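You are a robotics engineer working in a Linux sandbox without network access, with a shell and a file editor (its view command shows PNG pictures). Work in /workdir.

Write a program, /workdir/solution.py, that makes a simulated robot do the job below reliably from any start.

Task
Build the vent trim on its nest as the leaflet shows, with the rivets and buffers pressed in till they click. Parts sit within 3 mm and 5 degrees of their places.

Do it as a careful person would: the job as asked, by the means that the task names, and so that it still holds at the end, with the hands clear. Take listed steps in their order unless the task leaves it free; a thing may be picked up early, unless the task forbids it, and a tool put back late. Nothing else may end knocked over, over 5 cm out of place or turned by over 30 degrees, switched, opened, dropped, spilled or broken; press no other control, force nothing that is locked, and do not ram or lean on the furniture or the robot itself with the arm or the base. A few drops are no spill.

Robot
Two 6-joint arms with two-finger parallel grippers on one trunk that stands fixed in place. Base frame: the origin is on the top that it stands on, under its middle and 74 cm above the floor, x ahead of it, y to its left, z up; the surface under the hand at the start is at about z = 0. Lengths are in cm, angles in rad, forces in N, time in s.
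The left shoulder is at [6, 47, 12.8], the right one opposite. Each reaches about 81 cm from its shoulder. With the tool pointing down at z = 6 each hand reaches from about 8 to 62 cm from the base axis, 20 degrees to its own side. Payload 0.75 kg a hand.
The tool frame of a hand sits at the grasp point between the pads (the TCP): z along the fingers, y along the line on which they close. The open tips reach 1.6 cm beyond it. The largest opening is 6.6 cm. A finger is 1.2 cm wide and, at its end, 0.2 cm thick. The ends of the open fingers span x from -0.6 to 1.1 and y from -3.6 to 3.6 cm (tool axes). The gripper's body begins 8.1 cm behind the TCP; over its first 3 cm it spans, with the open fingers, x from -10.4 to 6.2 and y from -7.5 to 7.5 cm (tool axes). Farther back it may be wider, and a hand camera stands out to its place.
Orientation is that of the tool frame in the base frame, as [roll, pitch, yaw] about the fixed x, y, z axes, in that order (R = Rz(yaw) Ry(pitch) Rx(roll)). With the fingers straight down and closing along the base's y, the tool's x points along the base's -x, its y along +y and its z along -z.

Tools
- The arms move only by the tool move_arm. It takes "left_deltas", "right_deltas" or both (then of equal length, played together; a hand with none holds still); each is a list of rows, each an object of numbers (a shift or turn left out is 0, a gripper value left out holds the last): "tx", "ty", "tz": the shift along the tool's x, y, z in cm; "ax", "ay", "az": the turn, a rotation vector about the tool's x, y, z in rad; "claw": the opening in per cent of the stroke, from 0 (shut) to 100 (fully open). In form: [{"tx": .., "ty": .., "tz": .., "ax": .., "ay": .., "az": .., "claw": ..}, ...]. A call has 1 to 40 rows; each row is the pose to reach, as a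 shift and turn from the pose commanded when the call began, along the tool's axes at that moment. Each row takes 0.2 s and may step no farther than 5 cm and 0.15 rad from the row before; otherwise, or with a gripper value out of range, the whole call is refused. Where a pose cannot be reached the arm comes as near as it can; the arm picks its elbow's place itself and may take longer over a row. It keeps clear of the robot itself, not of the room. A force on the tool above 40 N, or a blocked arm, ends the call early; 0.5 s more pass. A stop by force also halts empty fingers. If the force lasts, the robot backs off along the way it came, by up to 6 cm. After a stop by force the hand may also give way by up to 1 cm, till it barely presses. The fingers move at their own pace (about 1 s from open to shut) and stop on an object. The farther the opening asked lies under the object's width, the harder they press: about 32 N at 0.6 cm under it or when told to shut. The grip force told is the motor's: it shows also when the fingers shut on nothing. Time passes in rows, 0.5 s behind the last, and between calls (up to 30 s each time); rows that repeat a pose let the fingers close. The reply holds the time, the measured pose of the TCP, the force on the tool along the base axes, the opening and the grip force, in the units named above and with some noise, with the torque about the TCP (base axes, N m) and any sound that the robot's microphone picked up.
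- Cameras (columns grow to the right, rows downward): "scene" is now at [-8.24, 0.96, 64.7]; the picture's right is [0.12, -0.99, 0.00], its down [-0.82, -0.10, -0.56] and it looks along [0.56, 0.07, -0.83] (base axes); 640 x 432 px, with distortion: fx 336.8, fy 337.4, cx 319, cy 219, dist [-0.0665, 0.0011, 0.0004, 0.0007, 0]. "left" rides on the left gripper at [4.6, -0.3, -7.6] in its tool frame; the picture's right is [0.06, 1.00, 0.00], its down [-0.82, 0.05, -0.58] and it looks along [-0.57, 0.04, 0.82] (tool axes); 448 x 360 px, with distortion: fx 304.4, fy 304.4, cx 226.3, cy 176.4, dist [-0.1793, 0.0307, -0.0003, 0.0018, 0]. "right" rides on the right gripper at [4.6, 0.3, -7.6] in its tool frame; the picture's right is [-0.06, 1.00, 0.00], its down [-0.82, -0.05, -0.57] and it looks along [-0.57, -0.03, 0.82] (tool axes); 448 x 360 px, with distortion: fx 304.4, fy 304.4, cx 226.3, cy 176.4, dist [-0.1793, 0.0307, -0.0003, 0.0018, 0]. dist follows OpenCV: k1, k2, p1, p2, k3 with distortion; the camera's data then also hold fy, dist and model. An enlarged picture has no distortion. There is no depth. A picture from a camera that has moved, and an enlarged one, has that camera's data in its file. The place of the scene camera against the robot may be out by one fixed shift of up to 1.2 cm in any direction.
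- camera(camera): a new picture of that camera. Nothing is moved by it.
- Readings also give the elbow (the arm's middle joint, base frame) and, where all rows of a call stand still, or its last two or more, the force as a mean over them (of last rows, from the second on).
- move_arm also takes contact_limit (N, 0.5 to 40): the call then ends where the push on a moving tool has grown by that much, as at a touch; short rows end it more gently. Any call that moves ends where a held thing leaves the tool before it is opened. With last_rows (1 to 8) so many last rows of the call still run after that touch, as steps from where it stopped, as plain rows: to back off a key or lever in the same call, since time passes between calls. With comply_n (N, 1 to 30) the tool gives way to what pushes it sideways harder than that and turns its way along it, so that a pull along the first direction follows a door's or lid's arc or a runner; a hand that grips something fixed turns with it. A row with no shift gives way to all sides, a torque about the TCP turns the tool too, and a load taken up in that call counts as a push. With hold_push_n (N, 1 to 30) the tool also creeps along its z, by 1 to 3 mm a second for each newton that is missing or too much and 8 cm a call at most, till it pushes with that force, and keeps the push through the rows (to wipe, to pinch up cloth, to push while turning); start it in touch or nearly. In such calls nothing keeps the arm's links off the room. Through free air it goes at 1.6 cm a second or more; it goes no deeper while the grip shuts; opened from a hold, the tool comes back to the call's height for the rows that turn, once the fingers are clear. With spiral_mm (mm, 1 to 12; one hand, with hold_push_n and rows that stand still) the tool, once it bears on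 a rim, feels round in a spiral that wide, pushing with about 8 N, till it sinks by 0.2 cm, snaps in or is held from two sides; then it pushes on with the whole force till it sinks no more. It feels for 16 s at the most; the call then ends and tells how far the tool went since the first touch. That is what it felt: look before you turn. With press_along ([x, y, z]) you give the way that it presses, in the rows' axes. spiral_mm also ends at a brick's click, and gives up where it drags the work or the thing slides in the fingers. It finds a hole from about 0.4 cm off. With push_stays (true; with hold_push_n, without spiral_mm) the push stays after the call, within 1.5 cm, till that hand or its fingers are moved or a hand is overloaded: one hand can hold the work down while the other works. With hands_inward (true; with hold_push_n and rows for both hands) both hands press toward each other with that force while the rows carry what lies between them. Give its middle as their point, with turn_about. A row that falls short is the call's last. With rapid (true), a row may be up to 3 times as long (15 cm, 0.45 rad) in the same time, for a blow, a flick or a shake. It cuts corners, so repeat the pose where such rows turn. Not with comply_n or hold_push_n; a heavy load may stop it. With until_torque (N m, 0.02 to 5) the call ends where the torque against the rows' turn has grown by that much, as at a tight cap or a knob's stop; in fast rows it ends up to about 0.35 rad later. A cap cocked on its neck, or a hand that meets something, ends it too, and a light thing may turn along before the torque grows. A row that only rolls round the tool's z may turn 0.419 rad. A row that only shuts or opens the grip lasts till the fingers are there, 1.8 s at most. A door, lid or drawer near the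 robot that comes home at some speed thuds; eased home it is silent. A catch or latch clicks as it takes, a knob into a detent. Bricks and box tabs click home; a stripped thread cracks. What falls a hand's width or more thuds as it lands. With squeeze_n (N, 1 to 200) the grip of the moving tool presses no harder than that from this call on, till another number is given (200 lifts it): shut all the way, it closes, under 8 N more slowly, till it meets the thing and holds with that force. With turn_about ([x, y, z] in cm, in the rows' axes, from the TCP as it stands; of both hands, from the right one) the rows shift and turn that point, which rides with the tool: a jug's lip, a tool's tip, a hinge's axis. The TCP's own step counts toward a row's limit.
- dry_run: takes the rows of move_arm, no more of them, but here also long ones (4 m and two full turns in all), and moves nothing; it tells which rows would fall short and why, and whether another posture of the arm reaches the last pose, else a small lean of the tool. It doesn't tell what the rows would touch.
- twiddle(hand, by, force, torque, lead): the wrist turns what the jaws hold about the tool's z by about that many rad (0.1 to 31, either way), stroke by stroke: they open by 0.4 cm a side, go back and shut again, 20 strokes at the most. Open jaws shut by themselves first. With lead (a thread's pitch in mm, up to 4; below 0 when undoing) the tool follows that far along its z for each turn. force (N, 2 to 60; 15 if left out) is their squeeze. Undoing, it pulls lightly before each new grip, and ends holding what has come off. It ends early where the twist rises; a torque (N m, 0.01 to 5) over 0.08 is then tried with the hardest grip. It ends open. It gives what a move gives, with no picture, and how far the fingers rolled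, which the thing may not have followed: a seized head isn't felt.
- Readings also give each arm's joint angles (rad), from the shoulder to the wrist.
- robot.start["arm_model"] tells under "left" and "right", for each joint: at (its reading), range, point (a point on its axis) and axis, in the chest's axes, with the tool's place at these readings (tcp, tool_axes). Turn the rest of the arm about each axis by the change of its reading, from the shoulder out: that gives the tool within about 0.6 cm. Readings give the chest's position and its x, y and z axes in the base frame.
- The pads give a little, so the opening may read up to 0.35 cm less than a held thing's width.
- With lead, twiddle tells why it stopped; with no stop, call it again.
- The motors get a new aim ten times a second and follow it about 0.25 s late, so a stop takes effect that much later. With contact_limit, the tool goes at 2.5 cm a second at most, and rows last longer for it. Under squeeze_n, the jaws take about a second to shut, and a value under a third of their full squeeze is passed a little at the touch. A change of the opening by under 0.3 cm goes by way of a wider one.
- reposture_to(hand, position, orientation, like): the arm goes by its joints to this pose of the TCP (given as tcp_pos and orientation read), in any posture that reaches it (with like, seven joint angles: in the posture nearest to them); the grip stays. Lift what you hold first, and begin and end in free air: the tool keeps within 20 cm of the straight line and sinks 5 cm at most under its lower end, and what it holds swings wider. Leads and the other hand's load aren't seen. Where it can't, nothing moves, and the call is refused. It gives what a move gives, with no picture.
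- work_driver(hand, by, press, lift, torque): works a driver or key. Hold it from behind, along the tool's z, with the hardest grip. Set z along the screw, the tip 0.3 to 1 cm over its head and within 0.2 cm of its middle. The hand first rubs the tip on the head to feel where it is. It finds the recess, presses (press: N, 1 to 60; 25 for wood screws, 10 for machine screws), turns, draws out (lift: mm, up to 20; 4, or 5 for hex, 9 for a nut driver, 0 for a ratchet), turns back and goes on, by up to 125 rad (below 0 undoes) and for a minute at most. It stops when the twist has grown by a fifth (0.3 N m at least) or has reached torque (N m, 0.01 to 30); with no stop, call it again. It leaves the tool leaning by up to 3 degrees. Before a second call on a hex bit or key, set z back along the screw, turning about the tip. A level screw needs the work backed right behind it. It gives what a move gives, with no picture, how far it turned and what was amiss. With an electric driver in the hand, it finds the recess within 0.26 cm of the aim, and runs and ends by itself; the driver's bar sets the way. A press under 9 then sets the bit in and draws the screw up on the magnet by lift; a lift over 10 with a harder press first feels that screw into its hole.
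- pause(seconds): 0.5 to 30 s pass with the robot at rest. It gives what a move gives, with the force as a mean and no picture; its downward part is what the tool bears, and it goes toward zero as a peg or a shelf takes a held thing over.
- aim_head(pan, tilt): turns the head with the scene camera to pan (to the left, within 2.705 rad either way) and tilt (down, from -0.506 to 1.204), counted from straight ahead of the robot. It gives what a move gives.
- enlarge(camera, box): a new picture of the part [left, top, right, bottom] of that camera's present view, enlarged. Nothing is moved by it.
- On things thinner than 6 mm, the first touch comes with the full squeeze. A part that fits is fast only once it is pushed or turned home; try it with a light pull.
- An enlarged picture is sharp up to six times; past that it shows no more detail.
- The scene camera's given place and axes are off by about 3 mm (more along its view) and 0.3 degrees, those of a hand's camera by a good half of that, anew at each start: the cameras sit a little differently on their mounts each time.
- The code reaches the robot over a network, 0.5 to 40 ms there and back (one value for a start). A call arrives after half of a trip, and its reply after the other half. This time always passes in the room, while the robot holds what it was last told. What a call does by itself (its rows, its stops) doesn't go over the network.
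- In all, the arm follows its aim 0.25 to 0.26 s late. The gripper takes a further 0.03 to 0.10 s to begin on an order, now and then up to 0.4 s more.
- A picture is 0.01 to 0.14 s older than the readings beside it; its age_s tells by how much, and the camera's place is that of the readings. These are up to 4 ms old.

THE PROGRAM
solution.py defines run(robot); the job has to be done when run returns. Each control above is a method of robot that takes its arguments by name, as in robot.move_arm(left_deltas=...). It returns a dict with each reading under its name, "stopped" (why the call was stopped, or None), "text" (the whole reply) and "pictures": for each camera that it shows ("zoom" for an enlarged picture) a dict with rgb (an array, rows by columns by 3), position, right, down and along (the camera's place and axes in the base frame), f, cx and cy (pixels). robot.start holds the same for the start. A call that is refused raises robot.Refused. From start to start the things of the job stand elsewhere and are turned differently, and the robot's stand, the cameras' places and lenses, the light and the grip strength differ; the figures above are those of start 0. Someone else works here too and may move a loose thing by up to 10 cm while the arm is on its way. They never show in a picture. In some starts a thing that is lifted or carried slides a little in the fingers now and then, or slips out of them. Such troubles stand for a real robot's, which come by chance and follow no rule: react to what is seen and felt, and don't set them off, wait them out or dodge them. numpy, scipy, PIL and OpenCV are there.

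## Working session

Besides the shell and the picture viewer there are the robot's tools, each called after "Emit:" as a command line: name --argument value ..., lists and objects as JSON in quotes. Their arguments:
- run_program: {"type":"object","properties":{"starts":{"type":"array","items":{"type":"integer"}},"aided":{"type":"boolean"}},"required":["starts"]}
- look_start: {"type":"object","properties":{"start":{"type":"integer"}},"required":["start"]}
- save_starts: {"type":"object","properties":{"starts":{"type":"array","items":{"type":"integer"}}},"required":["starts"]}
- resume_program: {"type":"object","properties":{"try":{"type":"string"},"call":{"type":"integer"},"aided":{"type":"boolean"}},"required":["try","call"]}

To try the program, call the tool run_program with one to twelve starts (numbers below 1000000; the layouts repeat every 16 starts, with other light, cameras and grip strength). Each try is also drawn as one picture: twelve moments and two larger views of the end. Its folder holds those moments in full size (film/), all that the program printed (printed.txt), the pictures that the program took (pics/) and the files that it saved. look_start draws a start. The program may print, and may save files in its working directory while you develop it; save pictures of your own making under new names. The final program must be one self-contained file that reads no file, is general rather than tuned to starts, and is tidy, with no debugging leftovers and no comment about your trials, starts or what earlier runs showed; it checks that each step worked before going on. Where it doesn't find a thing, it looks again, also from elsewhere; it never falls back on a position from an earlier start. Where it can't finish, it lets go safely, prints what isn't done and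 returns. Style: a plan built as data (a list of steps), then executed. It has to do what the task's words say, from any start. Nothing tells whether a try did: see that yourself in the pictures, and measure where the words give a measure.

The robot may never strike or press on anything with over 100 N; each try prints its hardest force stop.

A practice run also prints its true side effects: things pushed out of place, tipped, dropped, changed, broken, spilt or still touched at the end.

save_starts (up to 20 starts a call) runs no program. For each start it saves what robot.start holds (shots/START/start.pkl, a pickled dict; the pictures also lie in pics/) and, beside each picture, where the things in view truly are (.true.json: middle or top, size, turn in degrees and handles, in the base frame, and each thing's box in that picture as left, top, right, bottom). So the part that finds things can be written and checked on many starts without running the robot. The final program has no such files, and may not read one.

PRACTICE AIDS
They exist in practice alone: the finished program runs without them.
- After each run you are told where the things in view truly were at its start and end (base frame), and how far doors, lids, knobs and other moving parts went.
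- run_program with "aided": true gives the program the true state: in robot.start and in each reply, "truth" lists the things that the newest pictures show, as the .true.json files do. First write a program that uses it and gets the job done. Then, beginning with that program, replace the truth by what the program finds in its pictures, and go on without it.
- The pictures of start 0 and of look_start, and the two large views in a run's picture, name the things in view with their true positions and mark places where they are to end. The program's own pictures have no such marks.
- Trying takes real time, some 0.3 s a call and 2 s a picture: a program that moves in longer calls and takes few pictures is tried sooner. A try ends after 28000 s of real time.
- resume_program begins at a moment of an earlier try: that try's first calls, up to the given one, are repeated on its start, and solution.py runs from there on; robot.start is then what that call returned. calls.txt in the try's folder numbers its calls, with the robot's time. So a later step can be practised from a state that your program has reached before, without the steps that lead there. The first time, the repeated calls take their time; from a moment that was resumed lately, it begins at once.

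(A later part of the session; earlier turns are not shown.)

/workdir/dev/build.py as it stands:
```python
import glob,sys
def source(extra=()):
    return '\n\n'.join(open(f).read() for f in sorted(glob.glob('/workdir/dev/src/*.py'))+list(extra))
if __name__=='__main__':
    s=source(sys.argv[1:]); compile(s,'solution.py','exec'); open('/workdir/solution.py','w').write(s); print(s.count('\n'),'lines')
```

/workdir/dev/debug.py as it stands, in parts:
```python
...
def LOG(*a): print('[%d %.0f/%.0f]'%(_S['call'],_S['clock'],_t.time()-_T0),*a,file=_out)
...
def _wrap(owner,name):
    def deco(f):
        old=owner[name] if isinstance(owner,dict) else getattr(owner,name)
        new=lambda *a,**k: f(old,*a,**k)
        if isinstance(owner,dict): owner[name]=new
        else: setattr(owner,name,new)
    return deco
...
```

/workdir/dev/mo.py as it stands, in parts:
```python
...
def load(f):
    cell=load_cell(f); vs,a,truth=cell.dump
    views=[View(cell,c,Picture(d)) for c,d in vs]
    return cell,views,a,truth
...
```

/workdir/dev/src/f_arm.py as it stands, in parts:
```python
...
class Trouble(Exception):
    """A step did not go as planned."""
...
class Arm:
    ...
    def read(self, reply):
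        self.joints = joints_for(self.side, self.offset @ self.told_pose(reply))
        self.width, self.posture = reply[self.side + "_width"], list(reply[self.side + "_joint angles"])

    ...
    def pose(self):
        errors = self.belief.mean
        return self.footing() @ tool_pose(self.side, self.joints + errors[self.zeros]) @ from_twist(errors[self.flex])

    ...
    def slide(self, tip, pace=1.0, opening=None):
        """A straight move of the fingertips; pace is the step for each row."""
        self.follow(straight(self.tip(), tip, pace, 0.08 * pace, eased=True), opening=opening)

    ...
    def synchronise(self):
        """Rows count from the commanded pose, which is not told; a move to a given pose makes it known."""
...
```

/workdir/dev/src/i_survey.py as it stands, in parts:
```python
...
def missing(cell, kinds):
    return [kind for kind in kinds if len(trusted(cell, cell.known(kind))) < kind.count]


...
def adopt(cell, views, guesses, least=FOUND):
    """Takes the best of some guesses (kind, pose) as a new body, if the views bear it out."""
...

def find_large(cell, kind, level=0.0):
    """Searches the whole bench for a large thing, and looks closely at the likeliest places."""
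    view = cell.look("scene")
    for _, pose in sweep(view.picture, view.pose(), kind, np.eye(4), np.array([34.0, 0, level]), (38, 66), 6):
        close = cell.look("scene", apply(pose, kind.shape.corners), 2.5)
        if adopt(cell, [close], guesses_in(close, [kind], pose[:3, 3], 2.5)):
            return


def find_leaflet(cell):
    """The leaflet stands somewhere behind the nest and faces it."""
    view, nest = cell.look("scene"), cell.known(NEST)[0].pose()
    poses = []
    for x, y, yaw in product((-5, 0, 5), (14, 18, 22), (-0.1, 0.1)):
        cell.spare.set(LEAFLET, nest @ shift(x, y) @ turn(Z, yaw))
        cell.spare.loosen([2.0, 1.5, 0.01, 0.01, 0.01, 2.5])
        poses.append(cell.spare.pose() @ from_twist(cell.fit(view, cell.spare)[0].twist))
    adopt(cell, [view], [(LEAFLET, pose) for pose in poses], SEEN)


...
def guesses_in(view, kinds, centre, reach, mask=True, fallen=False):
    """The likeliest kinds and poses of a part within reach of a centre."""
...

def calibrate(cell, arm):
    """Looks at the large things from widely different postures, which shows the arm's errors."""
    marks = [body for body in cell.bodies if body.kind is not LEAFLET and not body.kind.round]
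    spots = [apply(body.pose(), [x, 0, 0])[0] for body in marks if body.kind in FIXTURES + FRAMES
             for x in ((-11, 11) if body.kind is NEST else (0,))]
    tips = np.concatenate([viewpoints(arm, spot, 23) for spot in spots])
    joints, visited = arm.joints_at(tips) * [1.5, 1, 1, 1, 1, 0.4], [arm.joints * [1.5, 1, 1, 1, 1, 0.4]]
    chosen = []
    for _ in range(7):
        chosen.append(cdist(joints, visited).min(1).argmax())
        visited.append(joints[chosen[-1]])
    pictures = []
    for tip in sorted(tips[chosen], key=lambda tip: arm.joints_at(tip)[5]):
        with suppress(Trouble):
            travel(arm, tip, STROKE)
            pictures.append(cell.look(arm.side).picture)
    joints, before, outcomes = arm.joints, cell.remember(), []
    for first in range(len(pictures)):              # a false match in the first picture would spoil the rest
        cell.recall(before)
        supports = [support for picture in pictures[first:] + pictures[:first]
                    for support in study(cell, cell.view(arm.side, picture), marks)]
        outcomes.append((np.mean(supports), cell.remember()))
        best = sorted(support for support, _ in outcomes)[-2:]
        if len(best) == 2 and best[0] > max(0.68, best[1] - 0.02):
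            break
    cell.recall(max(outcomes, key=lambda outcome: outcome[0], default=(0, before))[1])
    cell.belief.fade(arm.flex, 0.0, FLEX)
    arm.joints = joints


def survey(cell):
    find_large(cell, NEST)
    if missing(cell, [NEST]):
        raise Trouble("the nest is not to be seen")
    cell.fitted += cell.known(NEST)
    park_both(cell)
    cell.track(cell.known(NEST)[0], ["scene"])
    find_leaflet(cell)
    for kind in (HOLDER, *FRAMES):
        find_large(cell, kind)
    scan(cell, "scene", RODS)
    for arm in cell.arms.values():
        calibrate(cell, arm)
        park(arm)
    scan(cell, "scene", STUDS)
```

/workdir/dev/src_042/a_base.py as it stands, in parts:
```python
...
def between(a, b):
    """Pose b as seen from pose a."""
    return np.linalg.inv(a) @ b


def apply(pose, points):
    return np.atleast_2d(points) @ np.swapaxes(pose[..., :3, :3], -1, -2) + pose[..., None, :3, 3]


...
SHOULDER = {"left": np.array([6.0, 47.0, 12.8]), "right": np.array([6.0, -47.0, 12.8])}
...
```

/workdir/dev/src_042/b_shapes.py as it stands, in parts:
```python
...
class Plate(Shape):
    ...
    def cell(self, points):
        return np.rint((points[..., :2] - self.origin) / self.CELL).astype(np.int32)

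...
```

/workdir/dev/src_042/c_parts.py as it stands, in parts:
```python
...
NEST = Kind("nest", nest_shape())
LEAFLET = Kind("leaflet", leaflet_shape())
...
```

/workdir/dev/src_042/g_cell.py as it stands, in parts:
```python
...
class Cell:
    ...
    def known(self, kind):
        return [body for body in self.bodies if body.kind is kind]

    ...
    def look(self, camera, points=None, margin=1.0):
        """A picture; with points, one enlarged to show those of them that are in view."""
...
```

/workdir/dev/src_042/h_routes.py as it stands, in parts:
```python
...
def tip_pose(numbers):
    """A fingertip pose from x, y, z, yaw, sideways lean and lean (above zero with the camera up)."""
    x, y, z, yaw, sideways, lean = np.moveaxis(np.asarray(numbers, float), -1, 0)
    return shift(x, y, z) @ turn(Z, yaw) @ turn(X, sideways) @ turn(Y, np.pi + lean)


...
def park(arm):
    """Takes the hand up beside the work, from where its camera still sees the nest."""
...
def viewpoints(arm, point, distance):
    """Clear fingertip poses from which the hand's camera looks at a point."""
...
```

```bash
cd /workdir/dev; sed -n '1,/^class Cell/p' src/g_cell.py; sed -n '/def slide/,/def grip/p' src/f_arm.py; sed -n '/def synchronise/,/def slide/p' src/f_arm.py; sed -n '/^def sweep/,$p' src/d_vision.py; python3 - <<'E'
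import pickle,glob,numpy as np
np.set_printoptions(precision=1,suppress=True)
seen={}
for f in glob.glob('/workdir/shots/*/start.pkl'):
    n=int(f.split('/')[-2])%16
    if n in seen: continue
    s=pickle.load(open(f,'rb')); seen[n]=(np.array(s['left_tcp_pos']),np.array(s['right_tcp_pos']),np.array(s['left_orientation']),np.array(s['right_orientation']))
for n in sorted(seen): print(n,*seen[n])
E
```

```text
# ------------------------------------------------------------------ the work cell

JITTER = np.diag([0.012] * 3 + [0.0008] * 3) ** 2
STILL = [0.0] * 6
RESTING = [0.4, 0.4, 0.01, 0.01, 0.01, 0.4]         # how a thing may have slid on its support
ASKEW = [0.3, 0.3, 0.3, 0.5, 0.5, 0.5]              # how it may have slipped or tipped
FALLEN = [1.0, 1.0, 1.2, 2.0, 2.0, 0.8]             # how it may lie on other things
SEEN, WELL_SEEN = 0.5, 0.75                         # shares of an outline that the picture bears out
BENCH = np.array([65.0, 43.0])                      # half the bench's length and depth, about the nest

POLE_BALLS = np.array([(0, 0, -1, 6.0), (0, 0, 5, 4.5)] + [(-0.25 * z, 0, z, 3.8) for z in range(10, 50, 5)])
FOOT_BALLS = np.array([(0, 0, 2, 7.5), (0, 0, 11, 7.0), (0, 0, 17, 5.0), (-11, 0, 2, 8.0)]
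                      + [(8 * np.cos(a), 8 * np.sin(a), 0, 2.4) for a in np.arange(20) * np.pi / 10])
STAND_BALLS = np.concatenate([POLE_BALLS] + [FOOT_BALLS + [x, y, 0, 0] for x, y, _ in SHOULDER.values()])


Verdict = namedtuple("Verdict", "support seen surprise")


def behind(balls, points, eye):
    """Which points lie behind any of the balls, seen from the eye."""
    depth = unit(eye - points) @ (eye - balls[:, :3]).T
    return ((length(eye - balls[:, :3]) ** 2 - depth ** 2 < balls[:, 3] ** 2)
            & (depth > 0) & (depth < length(eye - points)[:, None] + balls[:, 3] / 2)).any(1)


class View:
    """A fresh picture as a frame; it holds until an arm moves."""

    def __init__(self, cell, camera, picture):
        self.cell, self.camera, self.picture, self.arm = cell, camera, picture, cell.arms.get(camera)
        self.errors = self.arm.mount if self.arm else cell.scene_errors
        self.usable = np.ones(picture.size[::-1], bool)

    def unknowns(self):
        return [*(self.arm.unknowns() if self.arm else ()), *self.errors]

    def pose(self):
        error = from_twist(self.cell.belief.mean[self.errors])
        if self.arm:
            return self.arm.pose() @ self.arm.camera_seat @ error
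        return self.picture.read_pose @ error

    def pixels(self, points):
        return self.picture.project(apply(np.linalg.inv(self.pose()), points))

    def hidden(self, points, ignore=None):
        """Which points, in the base frame, lie behind the robot or a known thing."""
        eye = self.pose()[:3, 3]
        rays = unit(eye - points)
        solids = [(body.pose(), body.shape) for body in self.cell.bodies if body is not ignore]
        balls = [STAND_BALLS]
        for arm in self.cell.arms.values():
            solids.append((arm.pose(), finger_shape(round(arm.width, 1), grown=0.08)))
            balls.append(arm.link_balls(arm.joints))
            if arm is not self.arm:
                balls.append(moved_balls(arm.pose(), HAND_BALLS))
        columns, rows = self.pixels(points).clip(0, self.picture.size - 1).astype(int).T
        hidden = behind(np.concatenate(balls), points, eye) | ~self.usable[rows, columns]
        for pose, shape in solids:
            inward = np.linalg.inv(pose)
            hidden[~hidden] = shape.hides(apply(inward, (points + 0.25 * rays)[~hidden]), apply(inward, eye)[0])
        return hidden

    def visible(self, points, ignore=None):
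        points = points[self.picture.shows(self.pixels(points))]
        return points[~self.hidden(points, ignore)]

    def mask_known_outlines(self):
        """Leaves the edges of known things out, so that they cannot bear out a new one."""
        mask, eye = np.uint8(self.usable), self.pose()[:3, 3]
        points = np.concatenate([self.cell.in_sight(self.camera, body) for body in self.cell.bodies])
        for pixel, radius in zip(self.pixels(points), 0.18 * self.picture.focal[0] / length(points - eye)):
            cv2.circle(mask, np.rint(pixel).astype(int), round(radius), 0, -1)
        self.usable = mask > 0

    def bare(self, level):
        """A mask of the pixels that should show the bare bench or, at its level, the bare nest."""
        pixels = np.stack(np.meshgrid(*[np.arange(2, size, 4) for size in self.picture.size]), -1)
        points = self.picture.on_level(self.pose(), pixels.reshape(-1, 2), level)
        local = apply(np.linalg.inv(self.cell.known(NEST)[0].pose()), points)
        bare = NEST.shape.inside(local - 0.1 * UP) if level else (np.abs(local[:, :2]) < BENCH - 1.5).all(1)
        bare[bare] = ~self.hidden(points[bare])
        bare = cv2.erode(np.uint8(bare).reshape(pixels.shape[:2]), np.ones((3, 3)))
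        return cv2.resize(bare, self.picture.size, interpolation=cv2.INTER_NEAREST) > 0


class Cell:
    def slide(self, tip, pace=1.0, opening=None):
        """A straight move of the fingertips; pace is the step for each row."""
        self.follow(straight(self.tip(), tip, pace, 0.08 * pace, eased=True), opening=opening)

    def settle(self, tip, within=0.12):
        """A straight move, repeated until the fingertips are truly there."""
        for _ in range(4):
            self.slide(tip)
            if length(between(self.tip(), tip)[:3, 3]) < within:
                break

    def synchronise(self):
        """Rows count from the commanded pose, which is not told; a move to a given pose makes it known."""
        self.sag = np.zeros(6)
        pose = self.aim(self.joints)
        angles = np.array([np.arctan2(pose[Z, Y], pose[Z, Z]), -np.arcsin(pose[Z, X]), heading(pose[:, X])])
        with suppress(Trouble):
            self.cell.act("reposture_to", hand=self.side, position=pose[:3, 3].tolist(),
                          orientation=angles.tolist(), like=self.posture)
            self.command = pose

    def grip(self, opening):
    def synchronise(self):
        """Rows count from the commanded pose, which is not told; a move to a given pose makes it known."""
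        self.sag = np.zeros(6)
        pose = self.aim(self.joints)
        angles = np.array([np.arctan2(pose[Z, Y], pose[Z, Z]), -np.arcsin(pose[Z, X]), heading(pose[:, X])])
        with suppress(Trouble):
            self.cell.act("reposture_to", hand=self.side, position=pose[:3, 3].tolist(),
                          orientation=angles.tolist(), like=self.posture)
            self.command = pose

    def grip(self, opening):
        self.send([self.command], opening)


def straight(start, end, step, turn_step, eased=False):
    """Poses from start (left out) to end."""
    twist = to_twist(between(start, end))
    count = int(max(length(twist[:3]) / step, length(twist[3:]) / turn_step) + 1)
    shares = ease(count) if eased else np.arange(1, count + 1) / count
    return np.array([start @ from_twist(twist * share) for share in shares])


def ease(count):
    """Shares of a way, for at least count steps, that begin and end gently."""
    steps = np.r_[0.3, np.ones(max(count - 1, 0)), 0.5, 0.2]
    return np.cumsum(steps) / steps.sum()
def sweep(picture, camera, kind, rest, centre, reach, count, mask=True):
    """The best poses for a thing that rests, turned any way, within reach of a centre.

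    The picture's edges and the shape's outline are both cast on a level plane and correlated.
    """
    shape = kind.shape
    points = apply(rest, shape.edges[:, 0])
    radius, level = length(points[:, :2]).max(), centre[Z] + 0.8 * points[:, Z].max()
    cell = max(0.08, radius / 40, np.max(reach) / 150)
    span = np.ceil(np.broadcast_to(reach, 2) / cell).astype(int)
    half = span + int((radius + 1.5) / cell)
    size = [fft.next_fast_len(2 * cells + 1) for cells in half]

    def cast(pixels, normals, weights, origin):
        places = picture.on_level(camera, pixels, level) - centre
        steps = picture.on_level(camera, pixels + normals[:, ::-1] * [1, -1], level) - centre - places
        cells = np.rint(places[:, :2] / cell).astype(int)
        keep = (np.abs(cells) <= half).all(1)
        grid = np.zeros(size, np.complex64)
        np.add.at(grid, tuple((cells[keep] + origin).T), (np.exp(2j * heading(steps)) * weights * length(steps))[keep])
        return grid / np.float32(cell)

    rows, columns = np.nonzero(picture.edge_map.any(-1) & mask)
    edges = picture.edge_map[rows, columns]
    normals = np.c_[np.cos(heading(edges) / 2), np.sin(heading(edges) / 2)]
    field = 3 * ndimage.gaussian_filter(cast(np.c_[columns, rows], normals, length(edges), half), 1.1)
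    field = fft.fft2(field / np.maximum(np.abs(field), 1))
    found = []
    alike = len(kind.symmetries) if abs(rest[Z, Z]) > 0.99 else 1
    for yaw in np.arange(0, 2 * np.pi / alike, 2.2 * cell / radius):
        pose = shift(*centre) @ turn(Z, yaw) @ rest
        contour = Contour(picture, shape, between(camera, pose))
        if len(contour.pixels) >= 15:
            template = cast(contour.pixels, contour.normals, contour.importance(), half - span)
            scores = fft.ifft2(field * fft.fft2(template).conj()).real[:2 * span[X] + 1, :2 * span[Y] + 1]
            best = np.unravel_index(scores.argmax(), scores.shape)
            found.append((scores[best] / max(np.abs(template).sum(), 1e-6), shift(*(best - span) * cell) @ pose))
    poses = []
    for score, pose in sorted(found, key=lambda item: -item[0]):
        corners = apply(pose, shape.corners)
        if all(length(corners - apply(other, shape.corners)).max() > 10 * cell for _, other in poses):
            poses.append((score, pose))
    return poses[:count]
0 [34.   9.4 21.6] [ 35.6 -21.7  21.8] [ 3.1 -0.   3.1] [-3.1 -0.  -3.1]
1 [28.7  2.  21.6] [ 37.3 -29.1  26.4] [ 3.1 -0.   3.1] [-3.1 -0.  -3.1]
2 [39.7 46.9 29.4] [ 36.2 -39.3  30. ] [ 3.1 -0.   3.1] [-3.1 -0.  -3.1]
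3 [34.8  5.5 21.6] [ 35.9 -32.6  27.2] [ 3.1 -0.   3.1] [-3.1 -0.  -3.1]
4 [34.9  4.5 21.6] [ 29.4 -19.6  30. ] [ 3.1 -0.   3.1] [-3.1 -0.  -3.1]
5 [28.1  6.9 26.6] [ 38.3 -28.   24.8] [ 3.1 -0.   3.1] [-3.1 -0.  -3.1]
6 [34.4  7.5 21.6] [ 29.6 -19.3  25.7] [ 3.1 -0.   3.1] [-3.1 -0.  -3.1]
7 [33.5 11.1 21.7] [ 32.9 -12.6  21.7] [ 3.1 -0.   3.1] [-3.1 -0.  -3.1]
8 [28.8 -0.7 21.9] [ 29.8 -33.9  31.9] [ 3.1 -0.   3.1] [-3.1 -0.  -3.1]
9 [28.8 -0.3 21.5] [ 31.8 -34.7  26.7] [ 3.1 -0.   3.1] [-3.1 -0.  -3.1]
10 [39.6 46.9 28. ] [ 38.7 -41.6  28.7] [ 3.1 -0.   3.1] [-3.1 -0.  -3.1]
11 [34.5  7.  21.6] [ 39.9 -30.1  21.8] [ 3.1 -0.   3.1] [-3.1 -0.  -3.1]
12 [34.6  6.5 21.6] [ 32.4 -26.4  26.3] [ 3.1 -0.   3.1] [-3.1 -0.  -3.1]
13 [39.6 46.9 28.8] [ 28.5 -39.8  29.5] [ 3.1 -0.  -3.1] [-3.1 -0.  -3.1]
14 [39.4 46.9 20.2] [ 31.7 -32.1  34. ] [ 3.1 -0.  -3.1] [-3.1 -0.  -3.1]
15 [39.6 47.  25.6] [ 33.3 -46.9  26.3] [ 3.1 -0.   3.1] [-3.1 -0.  -3.1]
```

```bash
cd /workdir/dev; python3 - <<'E'
def sub(f,a,b,n=1):
    p='/workdir/dev/src/'+f; s=open(p).read(); assert s.count(a)==n,(f,a,s.count(a)); open(p,'w').write(s.replace(a,b))
sub('i_survey.py','''def find_large(cell, kind, level=0.0):
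    """Searches the whole bench for a large thing, and looks closely at the likeliest places."""
    view = cell.look("scene")
''','''def find_large(cell, kind, level=0.0, camera="scene"):
    """Searches the whole bench for a large thing; the scene camera then looks closely at the likeliest places."""
    view, reach = cell.look(camera), 2.5 if camera == "scene" else 8.0
''')
sub('i_survey.py','''        close = cell.look("scene", apply(pose, kind.shape.corners), 2.5)
        if adopt(cell, [close], guesses_in(close, [kind], pose[:3, 3], 2.5)):
            return


def find_leaflet(cell):
    """The leaflet stands somewhere behind the nest and faces it."""
    view, nest = cell.look("scene"), cell.known(NEST)[0].pose()
''','''        close = cell.look("scene", apply(pose, kind.shape.corners), reach)
        if adopt(cell, [close], guesses_in(close, [kind], pose[:3, 3], reach)):
            return


def find_nest(cell):
    """Where the nest is not seen at once, the hands go aside and look for it from there too."""
    find_large(cell, NEST)
    if missing(cell, [NEST]):
        for arm in cell.arms.values():
            y = 0.75 * SHOULDER[arm.side][Y]
            arm.synchronise()
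            arm.slide(tip_pose([27, y, 26, np.arctan2(-y, 10), 0, -0.25]), 1.5)
    for camera in ("scene", *cell.arms):
        if missing(cell, [NEST]):
            find_large(cell, NEST, camera=camera)
    if missing(cell, [NEST]):
        raise Trouble("the nest is not to be seen")


def find_leaflet(cell, camera):
    """The leaflet stands somewhere behind the nest and faces it."""
    view, nest = cell.look(camera), cell.known(NEST)[0].pose()
''')
sub('i_survey.py','''    find_large(cell, NEST)
    if missing(cell, [NEST]):
        raise Trouble("the nest is not to be seen")
    cell.fitted''','''    find_nest(cell)
    cell.fitted''')
sub('i_survey.py','''    find_leaflet(cell)
''','''    find_leaflet(cell, "scene")
''')
sub('i_survey.py','''        calibrate(cell, arm)
        park(arm)
''','''        calibrate(cell, arm)
        park(arm)
        for camera in ("scene", arm.side):
            if missing(cell, [LEAFLET]):
                find_leaflet(cell, camera)
''')
sub('i_survey.py','''    tips = np.concatenate([viewpoints(arm, spot, 23) for spot in spots])
''','''    tips = np.concatenate([viewpoints(arm, spot, 23) for spot in spots])
    if missing(cell, [LEAFLET]):                    # it may then stand anywhere behind the nest
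        tips = tips[between(cell.known(NEST)[0].pose(), tips)[:, Y, 3] < 0]
''')
E
cat > exp5.py <<'E'
_N=[0]
@_wrap(globals(),'find_large')
def _(old,cell,kind,level=0.0,camera='scene'):
    if kind is NEST:
        _N[0]+=1
        if _N[0]==1 or camera=='scene' and int(cell.robot.start['right_tcp_pos'][0]*100)%3: return LOG('SKIP nest',camera)
        LOG('TRY nest',camera)
    return old(cell,kind,level,camera)
@_wrap(globals(),'find_leaflet')
def _(old,cell,camera):
    if camera=='scene': return LOG('SKIP leaflet')
    LOG('TRY leaflet',camera); return old(cell,camera)
PLAN=PLAN[:1]
E
python3 build.py snap.py debug.py exp5.py
```

```text
2334 lines
```

Emit:
run_program --starts '[256,257,263,264,269]' --aided true

```text
start 256: the program ran to its end; ended at 273 s after 170 calls; force stops 0; side effects: none; picture: runs/047_start256/film.png
truly, at the start (base frame, cm): trim carrier middle [26.3, 42.0, 0.9], turned 85.0 degrees; red rim middle [55.7, 39.4, 0.6], turned 116.0 degrees; closing bar middle [16.7, 15.0, 0.6], turned -178.0 degrees; short vane middle [34.8, -36.9, 0.8], turned 5.0 degrees; long vane middle [57.1, -32.1, 0.8], turned 144.0 degrees; long vane middle [15.4, -24.3, 0.8], turned 123.0 degrees; short vane middle [14.0, -6.3, 0.8], turned 114.0 degrees; push rivet middle [24.5, -18.6, 0.5], turned 179.0 degrees; push rivet middle [34.3, -19.0, 0.5], turned -125.0 degrees; push rivet middle [27.8, -31.3, 0.5], turned -48.0 degrees; push rivet middle [31.0, -23.5, 0.5], turned 47.0 degrees; push rivet middle [45.2, -16.2, 0.5], turned 43.0 degrees; push rivet middle [22.5, 1.3, 0.5], turned 91.0 degrees; rubber buffer middle [20.5, -37.5, 1.2], turned 62.0 degrees; rubber buffer middle [32.4, -28.9, 1.2], turned -20.0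 degrees; rivet holder middle [42.0, -29.0, 0.8], turned -90.0 degrees
truly, at the end (base frame, cm): trim carrier middle [37.2, 1.0, 2.1], turned -90.0 degrees; red rim middle [55.7, 39.4, 0.6], turned 116.0 degrees; closing bar middle [16.7, 15.0, 0.6], turned -178.0 degrees; short vane middle [34.8, -36.9, 0.8], turned 5.0 degrees; long vane middle [57.1, -32.1, 0.8], turned 144.0 degrees; long vane middle [15.4, -24.3, 0.8], turned 123.0 degrees; short vane middle [14.0, -6.3, 0.8], turned 114.0 degrees; push rivet middle [24.5, -18.6, 0.5], turned 179.0 degrees; push rivet middle [34.3, -19.0, 0.5], turned -125.0 degrees; push rivet middle [27.8, -31.3, 0.5], turned -48.0 degrees; push rivet middle [31.0, -23.5, 0.5], turned 47.0 degrees; push rivet middle [45.2, -16.2, 0.5], turned 43.0 degrees; push rivet middle [22.5, 1.3, 0.5], turned 91.0 degrees; rubber buffer middle [20.5, -37.5, 1.2], turned 62.0 degrees; rubber buffer middle [32.4, -28.9, 1.2], turned -20.0 degrees; rivet holder middle [42.0, -29.0, 0.8], turned -90.0 degrees

start 257: the program ran to its end; ended at 277 s after 175 calls; force stops 0; side effects: none; picture: runs/047_start257/film.png
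truly, at the start (base frame, cm): trim carrier middle [25.5, 36.6, 0.9], turned 112.0 degrees; red rim middle [50.7, 27.8, 0.6], turned -108.0 degrees; closing bar middle [16.9, 10.4, 0.6], turned 37.0 degrees; short vane middle [12.0, -2.8, 0.8], turned 172.0 degrees; long vane middle [52.1, -42.6, 0.8], turned -96.0 degrees; long vane middle [11.6, -23.6, 0.8], turned 102.0 degrees; short vane middle [7.4, -30.5, 0.8], turned 105.0 degrees; push rivet middle [25.9, -20.5, 0.5], turned -84.0 degrees; push rivet middle [22.9, -12.1, 0.5], turned -162.0 degrees; push rivet middle [32.4, -25.0, 0.5], turned -166.0 degrees; push rivet middle [42.6, -21.7, 0.5], turned 175.0 degrees; push rivet middle [51.2, 8.1, 0.5], turned -154.0 degrees; push rivet middle [30.9, -33.4, 0.5], turned 134.0 degrees; rubber buffer middle [31.4, -38.3, 1.2], turned -82.0 degrees; rubber buffer middle [37.4, -40.5, 1.2], turned -30.0 degrees; rivet holder middle [46.3, -25.3, 0.8], turned -106.0 degrees
truly, at the end (base frame, cm): trim carrier middle [37.2, 1.0, 2.1], turned -90.0 degrees; red rim middle [50.7, 27.8, 0.6], turned -108.0 degrees; closing bar middle [16.9, 10.4, 0.6], turned 37.0 degrees; short vane middle [12.0, -2.8, 0.8], turned 172.0 degrees; long vane middle [52.1, -42.6, 0.8], turned -96.0 degrees; long vane middle [11.6, -23.6, 0.8], turned 102.0 degrees; short vane middle [7.4, -30.5, 0.8], turned 105.0 degrees; push rivet middle [25.9, -20.5, 0.5], turned -84.0 degrees; push rivet middle [22.9, -12.1, 0.5], turned -162.0 degrees; push rivet middle [32.4, -25.0, 0.5], turned -166.0 degrees; push rivet middle [42.6, -21.7, 0.5], turned 175.0 degrees; push rivet middle [51.2, 8.1, 0.5], turned -154.0 degrees; push rivet middle [30.9, -33.4, 0.5], turned 134.0 degrees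; rubber buffer middle [31.4, -38.3, 1.2], turned -82.0 degrees; rubber buffer middle [37.4, -40.5, 1.2], turned -30.0 degrees; rivet holder middle [46.3, -25.3, 0.8], turned -106.0 degrees

start 263: the program ran to its end; ended at 289 s after 169 calls; force stops 0; side effects: none; picture: runs/047_start263/film.png
truly, at the start (base frame, cm): trim carrier middle [11.9, 24.7, 0.9], turned 76.0 degrees; red rim middle [50.9, 51.3, 0.6], turned -97.0 degrees; closing bar middle [49.9, 9.7, 0.6], turned 74.0 degrees; short vane middle [9.5, -6.1, 0.8], turned 173.0 degrees; long vane middle [28.2, -32.1, 0.8], turned 118.0 degrees; long vane middle [28.4, -20.0, 0.8], turned -39.0 degrees; short vane middle [12.1, 4.3, 0.8], turned -84.0 degrees; push rivet middle [36.6, -36.0, 0.5], turned -13.0 degrees; push rivet middle [11.5, -27.0, 0.5], turned 76.0 degrees; push rivet middle [67.2, -21.8, 0.5], turned -109.0 degrees; push rivet middle [46.0, -38.3, 0.5], turned -87.0 degrees; push rivet middle [52.6, -12.8, 0.5], turned -168.0 degrees; push rivet middle [14.0, -12.8, 0.5], turned -156.0 degrees; rubber buffer middle [53.5, -1.7, 1.2], turned -176.0 degrees; rubber buffer middle [53.8, -33.0, 1.2], turned -49.0 degrees; rivet holder middle [42.0, -19.0, 0.8], turned -90.0 degrees
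truly, at the end (base frame, cm): trim carrier middle [37.2, 11.0, 2.1], turned -90.0 degrees; red rim middle [50.9, 51.3, 0.6], turned -97.0 degrees; closing bar middle [49.9, 9.7, 0.6], turned 74.0 degrees; short vane middle [9.5, -6.1, 0.8], turned 173.0 degrees; long vane middle [28.2, -32.1, 0.8], turned 118.0 degrees; long vane middle [28.4, -20.0, 0.8], turned -39.0 degrees; short vane middle [12.1, 4.3, 0.8], turned -84.0 degrees; push rivet middle [36.6, -36.0, 0.5], turned -13.0 degrees; push rivet middle [11.5, -27.0, 0.5], turned 76.0 degrees; push rivet middle [67.2, -21.8, 0.5], turned -109.0 degrees; push rivet middle [46.0, -38.3, 0.5], turned -87.0 degrees; push rivet middle [52.6, -12.8, 0.5], turned -168.0 degrees; push rivet middle [14.0, -12.8, 0.5], turned -156.0 degrees; rubber buffer middle [53.5, -1.7, 1.2], turned -176.0 degrees; rubber buffer middle [53.8, -33.0, 1.2], turned -49.0 degrees; rivet holder middle [42.0, -19.0, 0.8], turned -90.0 degrees

start 264: the program ran to its end; ended at 258 s after 170 calls; force stops 0; side effects: none; picture: runs/047_start264/film.png
truly, at the start (base frame, cm): trim carrier middle [15.9, 30.0, 0.9], turned -166.0 degrees; red rim middle [41.6, 19.4, 0.6], turned -100.0 degrees; closing bar middle [23.7, -14.0, 0.6], turned -101.0 degrees; short vane middle [46.0, -25.3, 0.8], turned 80.0 degrees; long vane middle [23.3, -53.0, 0.8], turned 75.0 degrees; long vane middle [8.7, -21.9, 0.8], turned -87.0 degrees; short vane middle [15.0, -5.1, 0.8], turned -143.0 degrees; push rivet middle [53.6, -41.4, 0.5], turned -19.0 degrees; push rivet middle [35.4, -28.7, 0.5], turned 21.0 degrees; push rivet middle [25.0, -32.3, 0.5], turned -116.0 degrees; push rivet middle [33.1, -47.5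, 0.5], turned -39.0 degrees; push rivet middle [49.6, -17.0, 0.5], turned 127.0 degrees; push rivet middle [23.2, -39.3, 0.5], turned -5.0 degrees; rubber buffer middle [44.1, -57.7, 1.2], turned -84.0 degrees; rubber buffer middle [39.3, -53.7, 0.7], turned 173.0 degrees; rivet holder middle [43.6, -39.6, 0.8], turned -92.0 degrees
truly, at the end (base frame, cm): trim carrier middle [37.2, -9.0, 2.1], turned -90.0 degrees; red rim middle [41.6, 19.4, 0.6], turned -100.0 degrees; closing bar middle [23.7, -14.0, 0.6], turned -101.0 degrees; short vane middle [46.0, -25.3, 0.8], turned 80.0 degrees; long vane middle [23.3, -53.0, 0.8], turned 75.0 degrees; long vane middle [8.7, -21.9, 0.8], turned -87.0 degrees; short vane middle [15.0, -5.1, 0.8], turned -143.0 degrees; push rivet middle [53.6, -41.4, 0.5], turned -19.0 degrees; push rivet middle [35.4, -28.7, 0.5], turned 21.0 degrees; push rivet middle [25.0, -32.3, 0.5], turned -116.0 degrees; push rivet middle [33.1, -47.5, 0.5], turned -39.0 degrees; push rivet middle [49.6, -17.0, 0.5], turned 127.0 degrees; push rivet middle [23.2, -39.3, 0.5], turned -5.0 degrees; rubber buffer middle [44.1, -57.7, 1.2], turned -84.0 degrees; rubber buffer middle [39.3, -53.7, 0.7], turned 173.0 degrees; rivet holder middle [43.6, -39.6, 0.8], turned -92.0 degrees

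start 269: the program ran to its end; ended at 277 s after 183 calls; force stops 0; side effects: none; picture: runs/047_start269/film.png
truly, at the start (base frame, cm): trim carrier middle [12.8, 20.5, 0.9], turned 21.0 degrees; red rim middle [58.5, 21.5, 0.6], turned -15.0 degrees; closing bar middle [16.0, -3.7, 0.6], turned -172.0 degrees; short vane middle [15.5, -14.6, 0.8], turned 95.0 degrees; long vane middle [32.1, -39.8, 0.8], turned -34.0 degrees; long vane middle [31.3, -51.9, 0.8], turned 77.0 degrees; short vane middle [51.4, -53.3, 0.8], turned 19.0 degrees; push rivet middle [23.2, -20.8, 0.5], turned 21.0 degrees; push rivet middle [13.7, -22.7, 0.5], turned 100.0 degrees; push rivet middle [20.4, -32.8, 0.5], turned -152.0 degrees; push rivet middle [33.9, -58.2, 0.5], turned -135.0 degrees; push rivet middle [46.8, -5.7, 0.5], turned 20.0 degrees; push rivet middle [24.5, -29.2, 0.5], turned 94.0 degrees; rubber buffer middle [29.8, -30.4, 1.2], turned -8.0 degrees; rubber buffer middle [25.5, -43.6, 1.2], turned 65.0 degrees; rivet holder middle [42.0, -39.0, 0.8], turned -90.0 degrees
truly, at the end (base frame, cm): trim carrier middle [37.2, -9.0, 2.1], turned -90.0 degrees; red rim middle [58.5, 21.5, 0.6], turned -15.0 degrees; closing bar middle [16.0, -3.7, 0.6], turned -172.0 degrees; short vane middle [15.5, -14.6, 0.8], turned 95.0 degrees; long vane middle [32.1, -39.8, 0.8], turned -34.0 degrees; long vane middle [31.3, -51.9, 0.8], turned 77.0 degrees; short vane middle [51.4, -53.3, 0.8], turned 19.0 degrees; push rivet middle [23.2, -20.8, 0.5], turned 21.0 degrees; push rivet middle [13.7, -22.7, 0.5], turned 100.0 degrees; push rivet middle [20.4, -32.8, 0.5], turned -152.0 degrees; push rivet middle [33.9, -58.2, 0.5],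 turned -135.0 degrees; push rivet middle [46.8, -5.7, 0.5], turned 20.0 degrees; push rivet middle [24.5, -29.2, 0.5], turned 94.0 degrees; rubber buffer middle [29.8, -30.4, 1.2], turned -8.0 degrees; rubber buffer middle [25.5, -43.6, 1.2], turned 65.0 degrees; rivet holder middle [42.0, -39.0, 0.8], turned -90.0 degrees
```

```bash
cd /workdir/dev; python3 build.py; for d in ../runs/047_*; do echo $d; grep -h "SKIP\|TRY \|TROUBLE\|ADOPT nest\|ADOPT leaf\|TEXT" $d/out.txt | cut -c1-150; grep -h " move " $d/out.txt | head -2 | cut -c1-150; done
```

```text
2177 lines
../runs/047_start256
[0 0/0] SKIP nest scene
[4 10/8] SKIP nest scene
[4 10/8] TRY nest left
[6 10/13]   ADOPT nest ['s'] 0.88 [35.79  1.23  0.  ] tilt 0.0 yaw -89.8 
[11 19/18] SKIP leaflet
[56 90/126] SKIP leaflet
[56 90/126] TRY leaflet left
[57 90/131]   ADOPT leaflet ['l'] 0.68 [52.82 -0.52  0.07] tilt 0.1 yaw -79.3 
[2 6/4]   move l 21 to [27.   35.25 26.  ] lean -14 miss [0.03 0.17 0.08] 5.3 mrad F [ 0.9  0.2 -0.5] w 6.6
[4 10/8]   move r 15 to [ 27.   -35.25  26.  ] lean -14 miss [ 0.13  0.06 -0.  ] 4.8 mrad F [0.5 0.2 0.7] w 6.6
../runs/047_start257
[0 0/0] SKIP nest scene
[4 11/7] SKIP nest scene
[4 11/7] TRY nest left
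[6 11/12]   ADOPT nest ['s'] 0.87 [37.09  0.45  0.  ] tilt 0.0 yaw -89.8 
[11 19/18] SKIP leaflet
[55 92/121] SKIP leaflet
[55 92/121] TRY leaflet left
[56 92/125]   ADOPT leaflet ['l'] 0.71 [56.64 -7.34  0.03] tilt 0.0 yaw -95.5 
[2 7/4]   move l 26 to [27.   35.25 26.  ] lean -14 miss [-0.03 -0.18  0.19] 4.0 mrad F [ 0.4  0.1 -0.1] w 6.6
[4 11/7]   move r 13 to [ 27.   -35.25  26.  ] lean -14 miss [0.04 0.08 0.05] 1.7 mrad F [1.4 0.4 2.1] w 6.6
../runs/047_start263
[0 0/0] SKIP nest scene
[4 11/8] SKIP nest scene
[4 11/8] TRY nest left
[6 11/13]   ADOPT nest ['s'] 0.86 [36.91 10.55  0.  ] tilt 0.0 yaw -90.1 
[11 20/20] SKIP leaflet
[55 95/134] SKIP leaflet
[55 95/134] TRY leaflet left
[56 95/138]   ADOPT leaflet ['l'] 0.78 [57.19 10.83 -0.1 ] tilt 0.1 yaw -90.8 
[2 5/4]   move l 17 to [27.   35.25 26.  ] lean -14 miss [-0.03 -0.04  0.15] 4.0 mrad F [ 0.7 -1.5  1.4] w 6.6
[4 11/8]   move r 20 to [ 27.   -35.25  26.  ] lean -14 miss [ 0.1   0.07 -0.09] 5.2 mrad F [-1.1 -0.3 -1.4] w 6.6
../runs/047_start264
[0 0/0] SKIP nest scene
[4 9/7] TRY nest scene
[6 9/11]   ADOPT nest ['s'] 0.86 [37.93 -9.2   0.  ] tilt 0.0 yaw -89.9 
[11 17/17] SKIP leaflet
[56 86/121] SKIP leaflet
[56 86/121] TRY leaflet left
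[57 86/125]   ADOPT leaflet ['l'] 0.66 [57.57 -8.01  0.15] tilt 0.1 yaw -84.7 
[2 4/4]   move l 14 to [27.   35.25 26.  ] lean -14 miss [ 0.11 -0.2   0.14] 3.1 mrad F [ 1.  -0.3  0.1] w 6.6
[4 9/7]   move r 13 to [ 27.   -35.25  26.  ] lean -14 miss [ 0.01 -0.02 -0.04] 4.7 mrad F [ 1.5 -0.6  1.8] w 6.6
../runs/047_start269
[0 0/0] SKIP nest scene
[4 9/7] SKIP nest scene
[4 9/7] TRY nest left
[6 9/11]   ADOPT nest ['s'] 0.83 [36.64 -8.71  0.  ] tilt 0.0 yaw -89.7 
[11 17/18] SKIP leaflet
[55 84/117] SKIP leaflet
[55 84/117] TRY leaflet left
[56 84/122]   ADOPT leaflet ['l'] 0.67 [ 54.29 -10.86  -0.06] tilt 0.1 yaw -98.6 
[2 5/4]   move l 15 to [27.   35.25 26.  ] lean -14 miss [0.11 0.2  0.35] 9.3 mrad F [-0.2  0.6  0.6] w 6.6
[4 9/7]   move r 14 to [ 27.   -35.25  26.  ] lean -14 miss [ 0.14 -0.05 -0.04] 4.2 mrad F [0.4 0.1 1.4] w 6.6
```

```bash
cd /workdir; cp solution.py dev/final_048.py; cp -r dev/src dev/src_048; md5sum solution.py; diff dev/final_043.py solution.py; awk 'length>120' solution.py | wc -l; grep -nE "LOG\(|open\(|pickle|truth|print\(" solution.py; python3 -m pyflakes solution.py 2>&1 | head -3; python3 -c "print([n%16 for n in (11008,12001,13010,14003,15012,16005,17014,18007,11016,12009,13018,14011,15020,16013,17022,18015)])"
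```

```text
70c40e0cd4a9699efe03a20192acea75  solution.py
1421,1423c1421,1423
< def find_large(cell, kind, level=0.0):
<     """Searches the whole bench for a large thing, and looks closely at the likeliest places."""
<     view = cell.look("scene")
---
> def find_large(cell, kind, level=0.0, camera="scene"):
>     """Searches the whole bench for a large thing; the scene camera then looks closely at the likeliest places."""
>     view, reach = cell.look(camera), 2.5 if camera == "scene" else 8.0
1425,1426c1425,1426
<         close = cell.look("scene", apply(pose, kind.shape.corners), 2.5)
<         if adopt(cell, [close], guesses_in(close, [kind], pose[:3, 3], 2.5)):
---
>         close = cell.look("scene", apply(pose, kind.shape.corners), reach)
>         if adopt(cell, [close], guesses_in(close, [kind], pose[:3, 3], reach)):
1430c1430,1445
< def find_leaflet(cell):
---
> def find_nest(cell):
>     """Where the nest is not seen at once, the hands go aside and look for it from there too."""
>     find_large(cell, NEST)
>     if missing(cell, [NEST]):
>         for arm in cell.arms.values():
>             y = 0.75 * SHOULDER[arm.side][Y]
>             arm.synchronise()
>             arm.slide(tip_pose([27, y, 26, np.arctan2(-y, 10), 0, -0.25]), 1.5)
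>     for camera in ("scene", *cell.arms):
>         if missing(cell, [NEST]):
>             find_large(cell, NEST, camera=camera)
>     if missing(cell, [NEST]):
>         raise Trouble("the nest is not to be seen")
> 
> 
> def find_leaflet(cell, camera):
1432c1447
<     view, nest = cell.look("scene"), cell.known(NEST)[0].pose()
---
>     view, nest = cell.look(camera), cell.known(NEST)[0].pose()
1521,1524c1536,1541
<     if not adopt(cell, views, guesses, 0.7):
<         for order in (views, views[::-1])[:len(views)]:
<             guesses += [triangulated(cell, order, *guess) for guess in [(kind, pose), *candidates(order[0], True)]]
<         adopt(cell, views, guesses)
---
>     body = adopt(cell, views, guesses, 0.7)
>     if body:
>         return body
>     for order in (views, views[::-1])[:len(views)]:
>         guesses += [triangulated(cell, order, *guess) for guess in [(kind, pose), *candidates(order[0], True)]]
>     return adopt(cell, views, guesses)
1537c1554,1561
<     make_out(cell, views, kind, pose, centre, reach)
---
>     return make_out(cell, views, kind, pose, centre, reach)
> 
> 
> def search_near(cell, kind, pose, reach):
>     """A long part that turns up towards the edge of a search is easily misjudged, so it gets a look of its own."""
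>     body = inspect(cell, kind, pose, reach)
>     if body and not kind.round and length((body.pose() - pose)[:2, 3]) > 3:
>         inspect(cell, kind, body.pose(), 4.0)
1576c1600
<         return inspect(cell, kind, shift(*point), 9.0)
---
>         return search_near(cell, kind, shift(*point), 9.0)
1591c1615
<         yield partial(inspect, cell, kind, pose, reach)
---
>         yield partial(search_near, cell, kind, pose, reach)
1599c1623
<     for search in ([partial(inspect, cell, kind, pose, 4.5) for pose in suspects(cell, kind) + work]
---
>     for search in ([partial(search_near, cell, kind, pose, 4.5) for pose in suspects(cell, kind) + work]
1645a1670,1671
>     if missing(cell, [LEAFLET]):                    # it may then stand anywhere behind the nest
>         tips = tips[between(cell.known(NEST)[0].pose(), tips)[:, Y, 3] < 0]
1671,1673c1697
<     find_large(cell, NEST)
<     if missing(cell, [NEST]):
<         raise Trouble("the nest is not to be seen")
---
>     find_nest(cell)
1677c1701
<     find_leaflet(cell)
---
>     find_leaflet(cell, "scene")
1683a1708,1710
>         for camera in ("scene", arm.side):
>             if missing(cell, [LEAFLET]):
>                 find_leaflet(cell, camera)
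1868a1896
>         cell.forget(body)
0
2153:            print(f"{step.what}: {trouble}")
2175:        print(trouble)
2177:        print("Not done:", step.what)
python3.13: No module named pyflakes
[0, 1, 2, 3, 4, 5, 6, 7, 8, 9, 10, 11, 12, 13, 14, 15]
```

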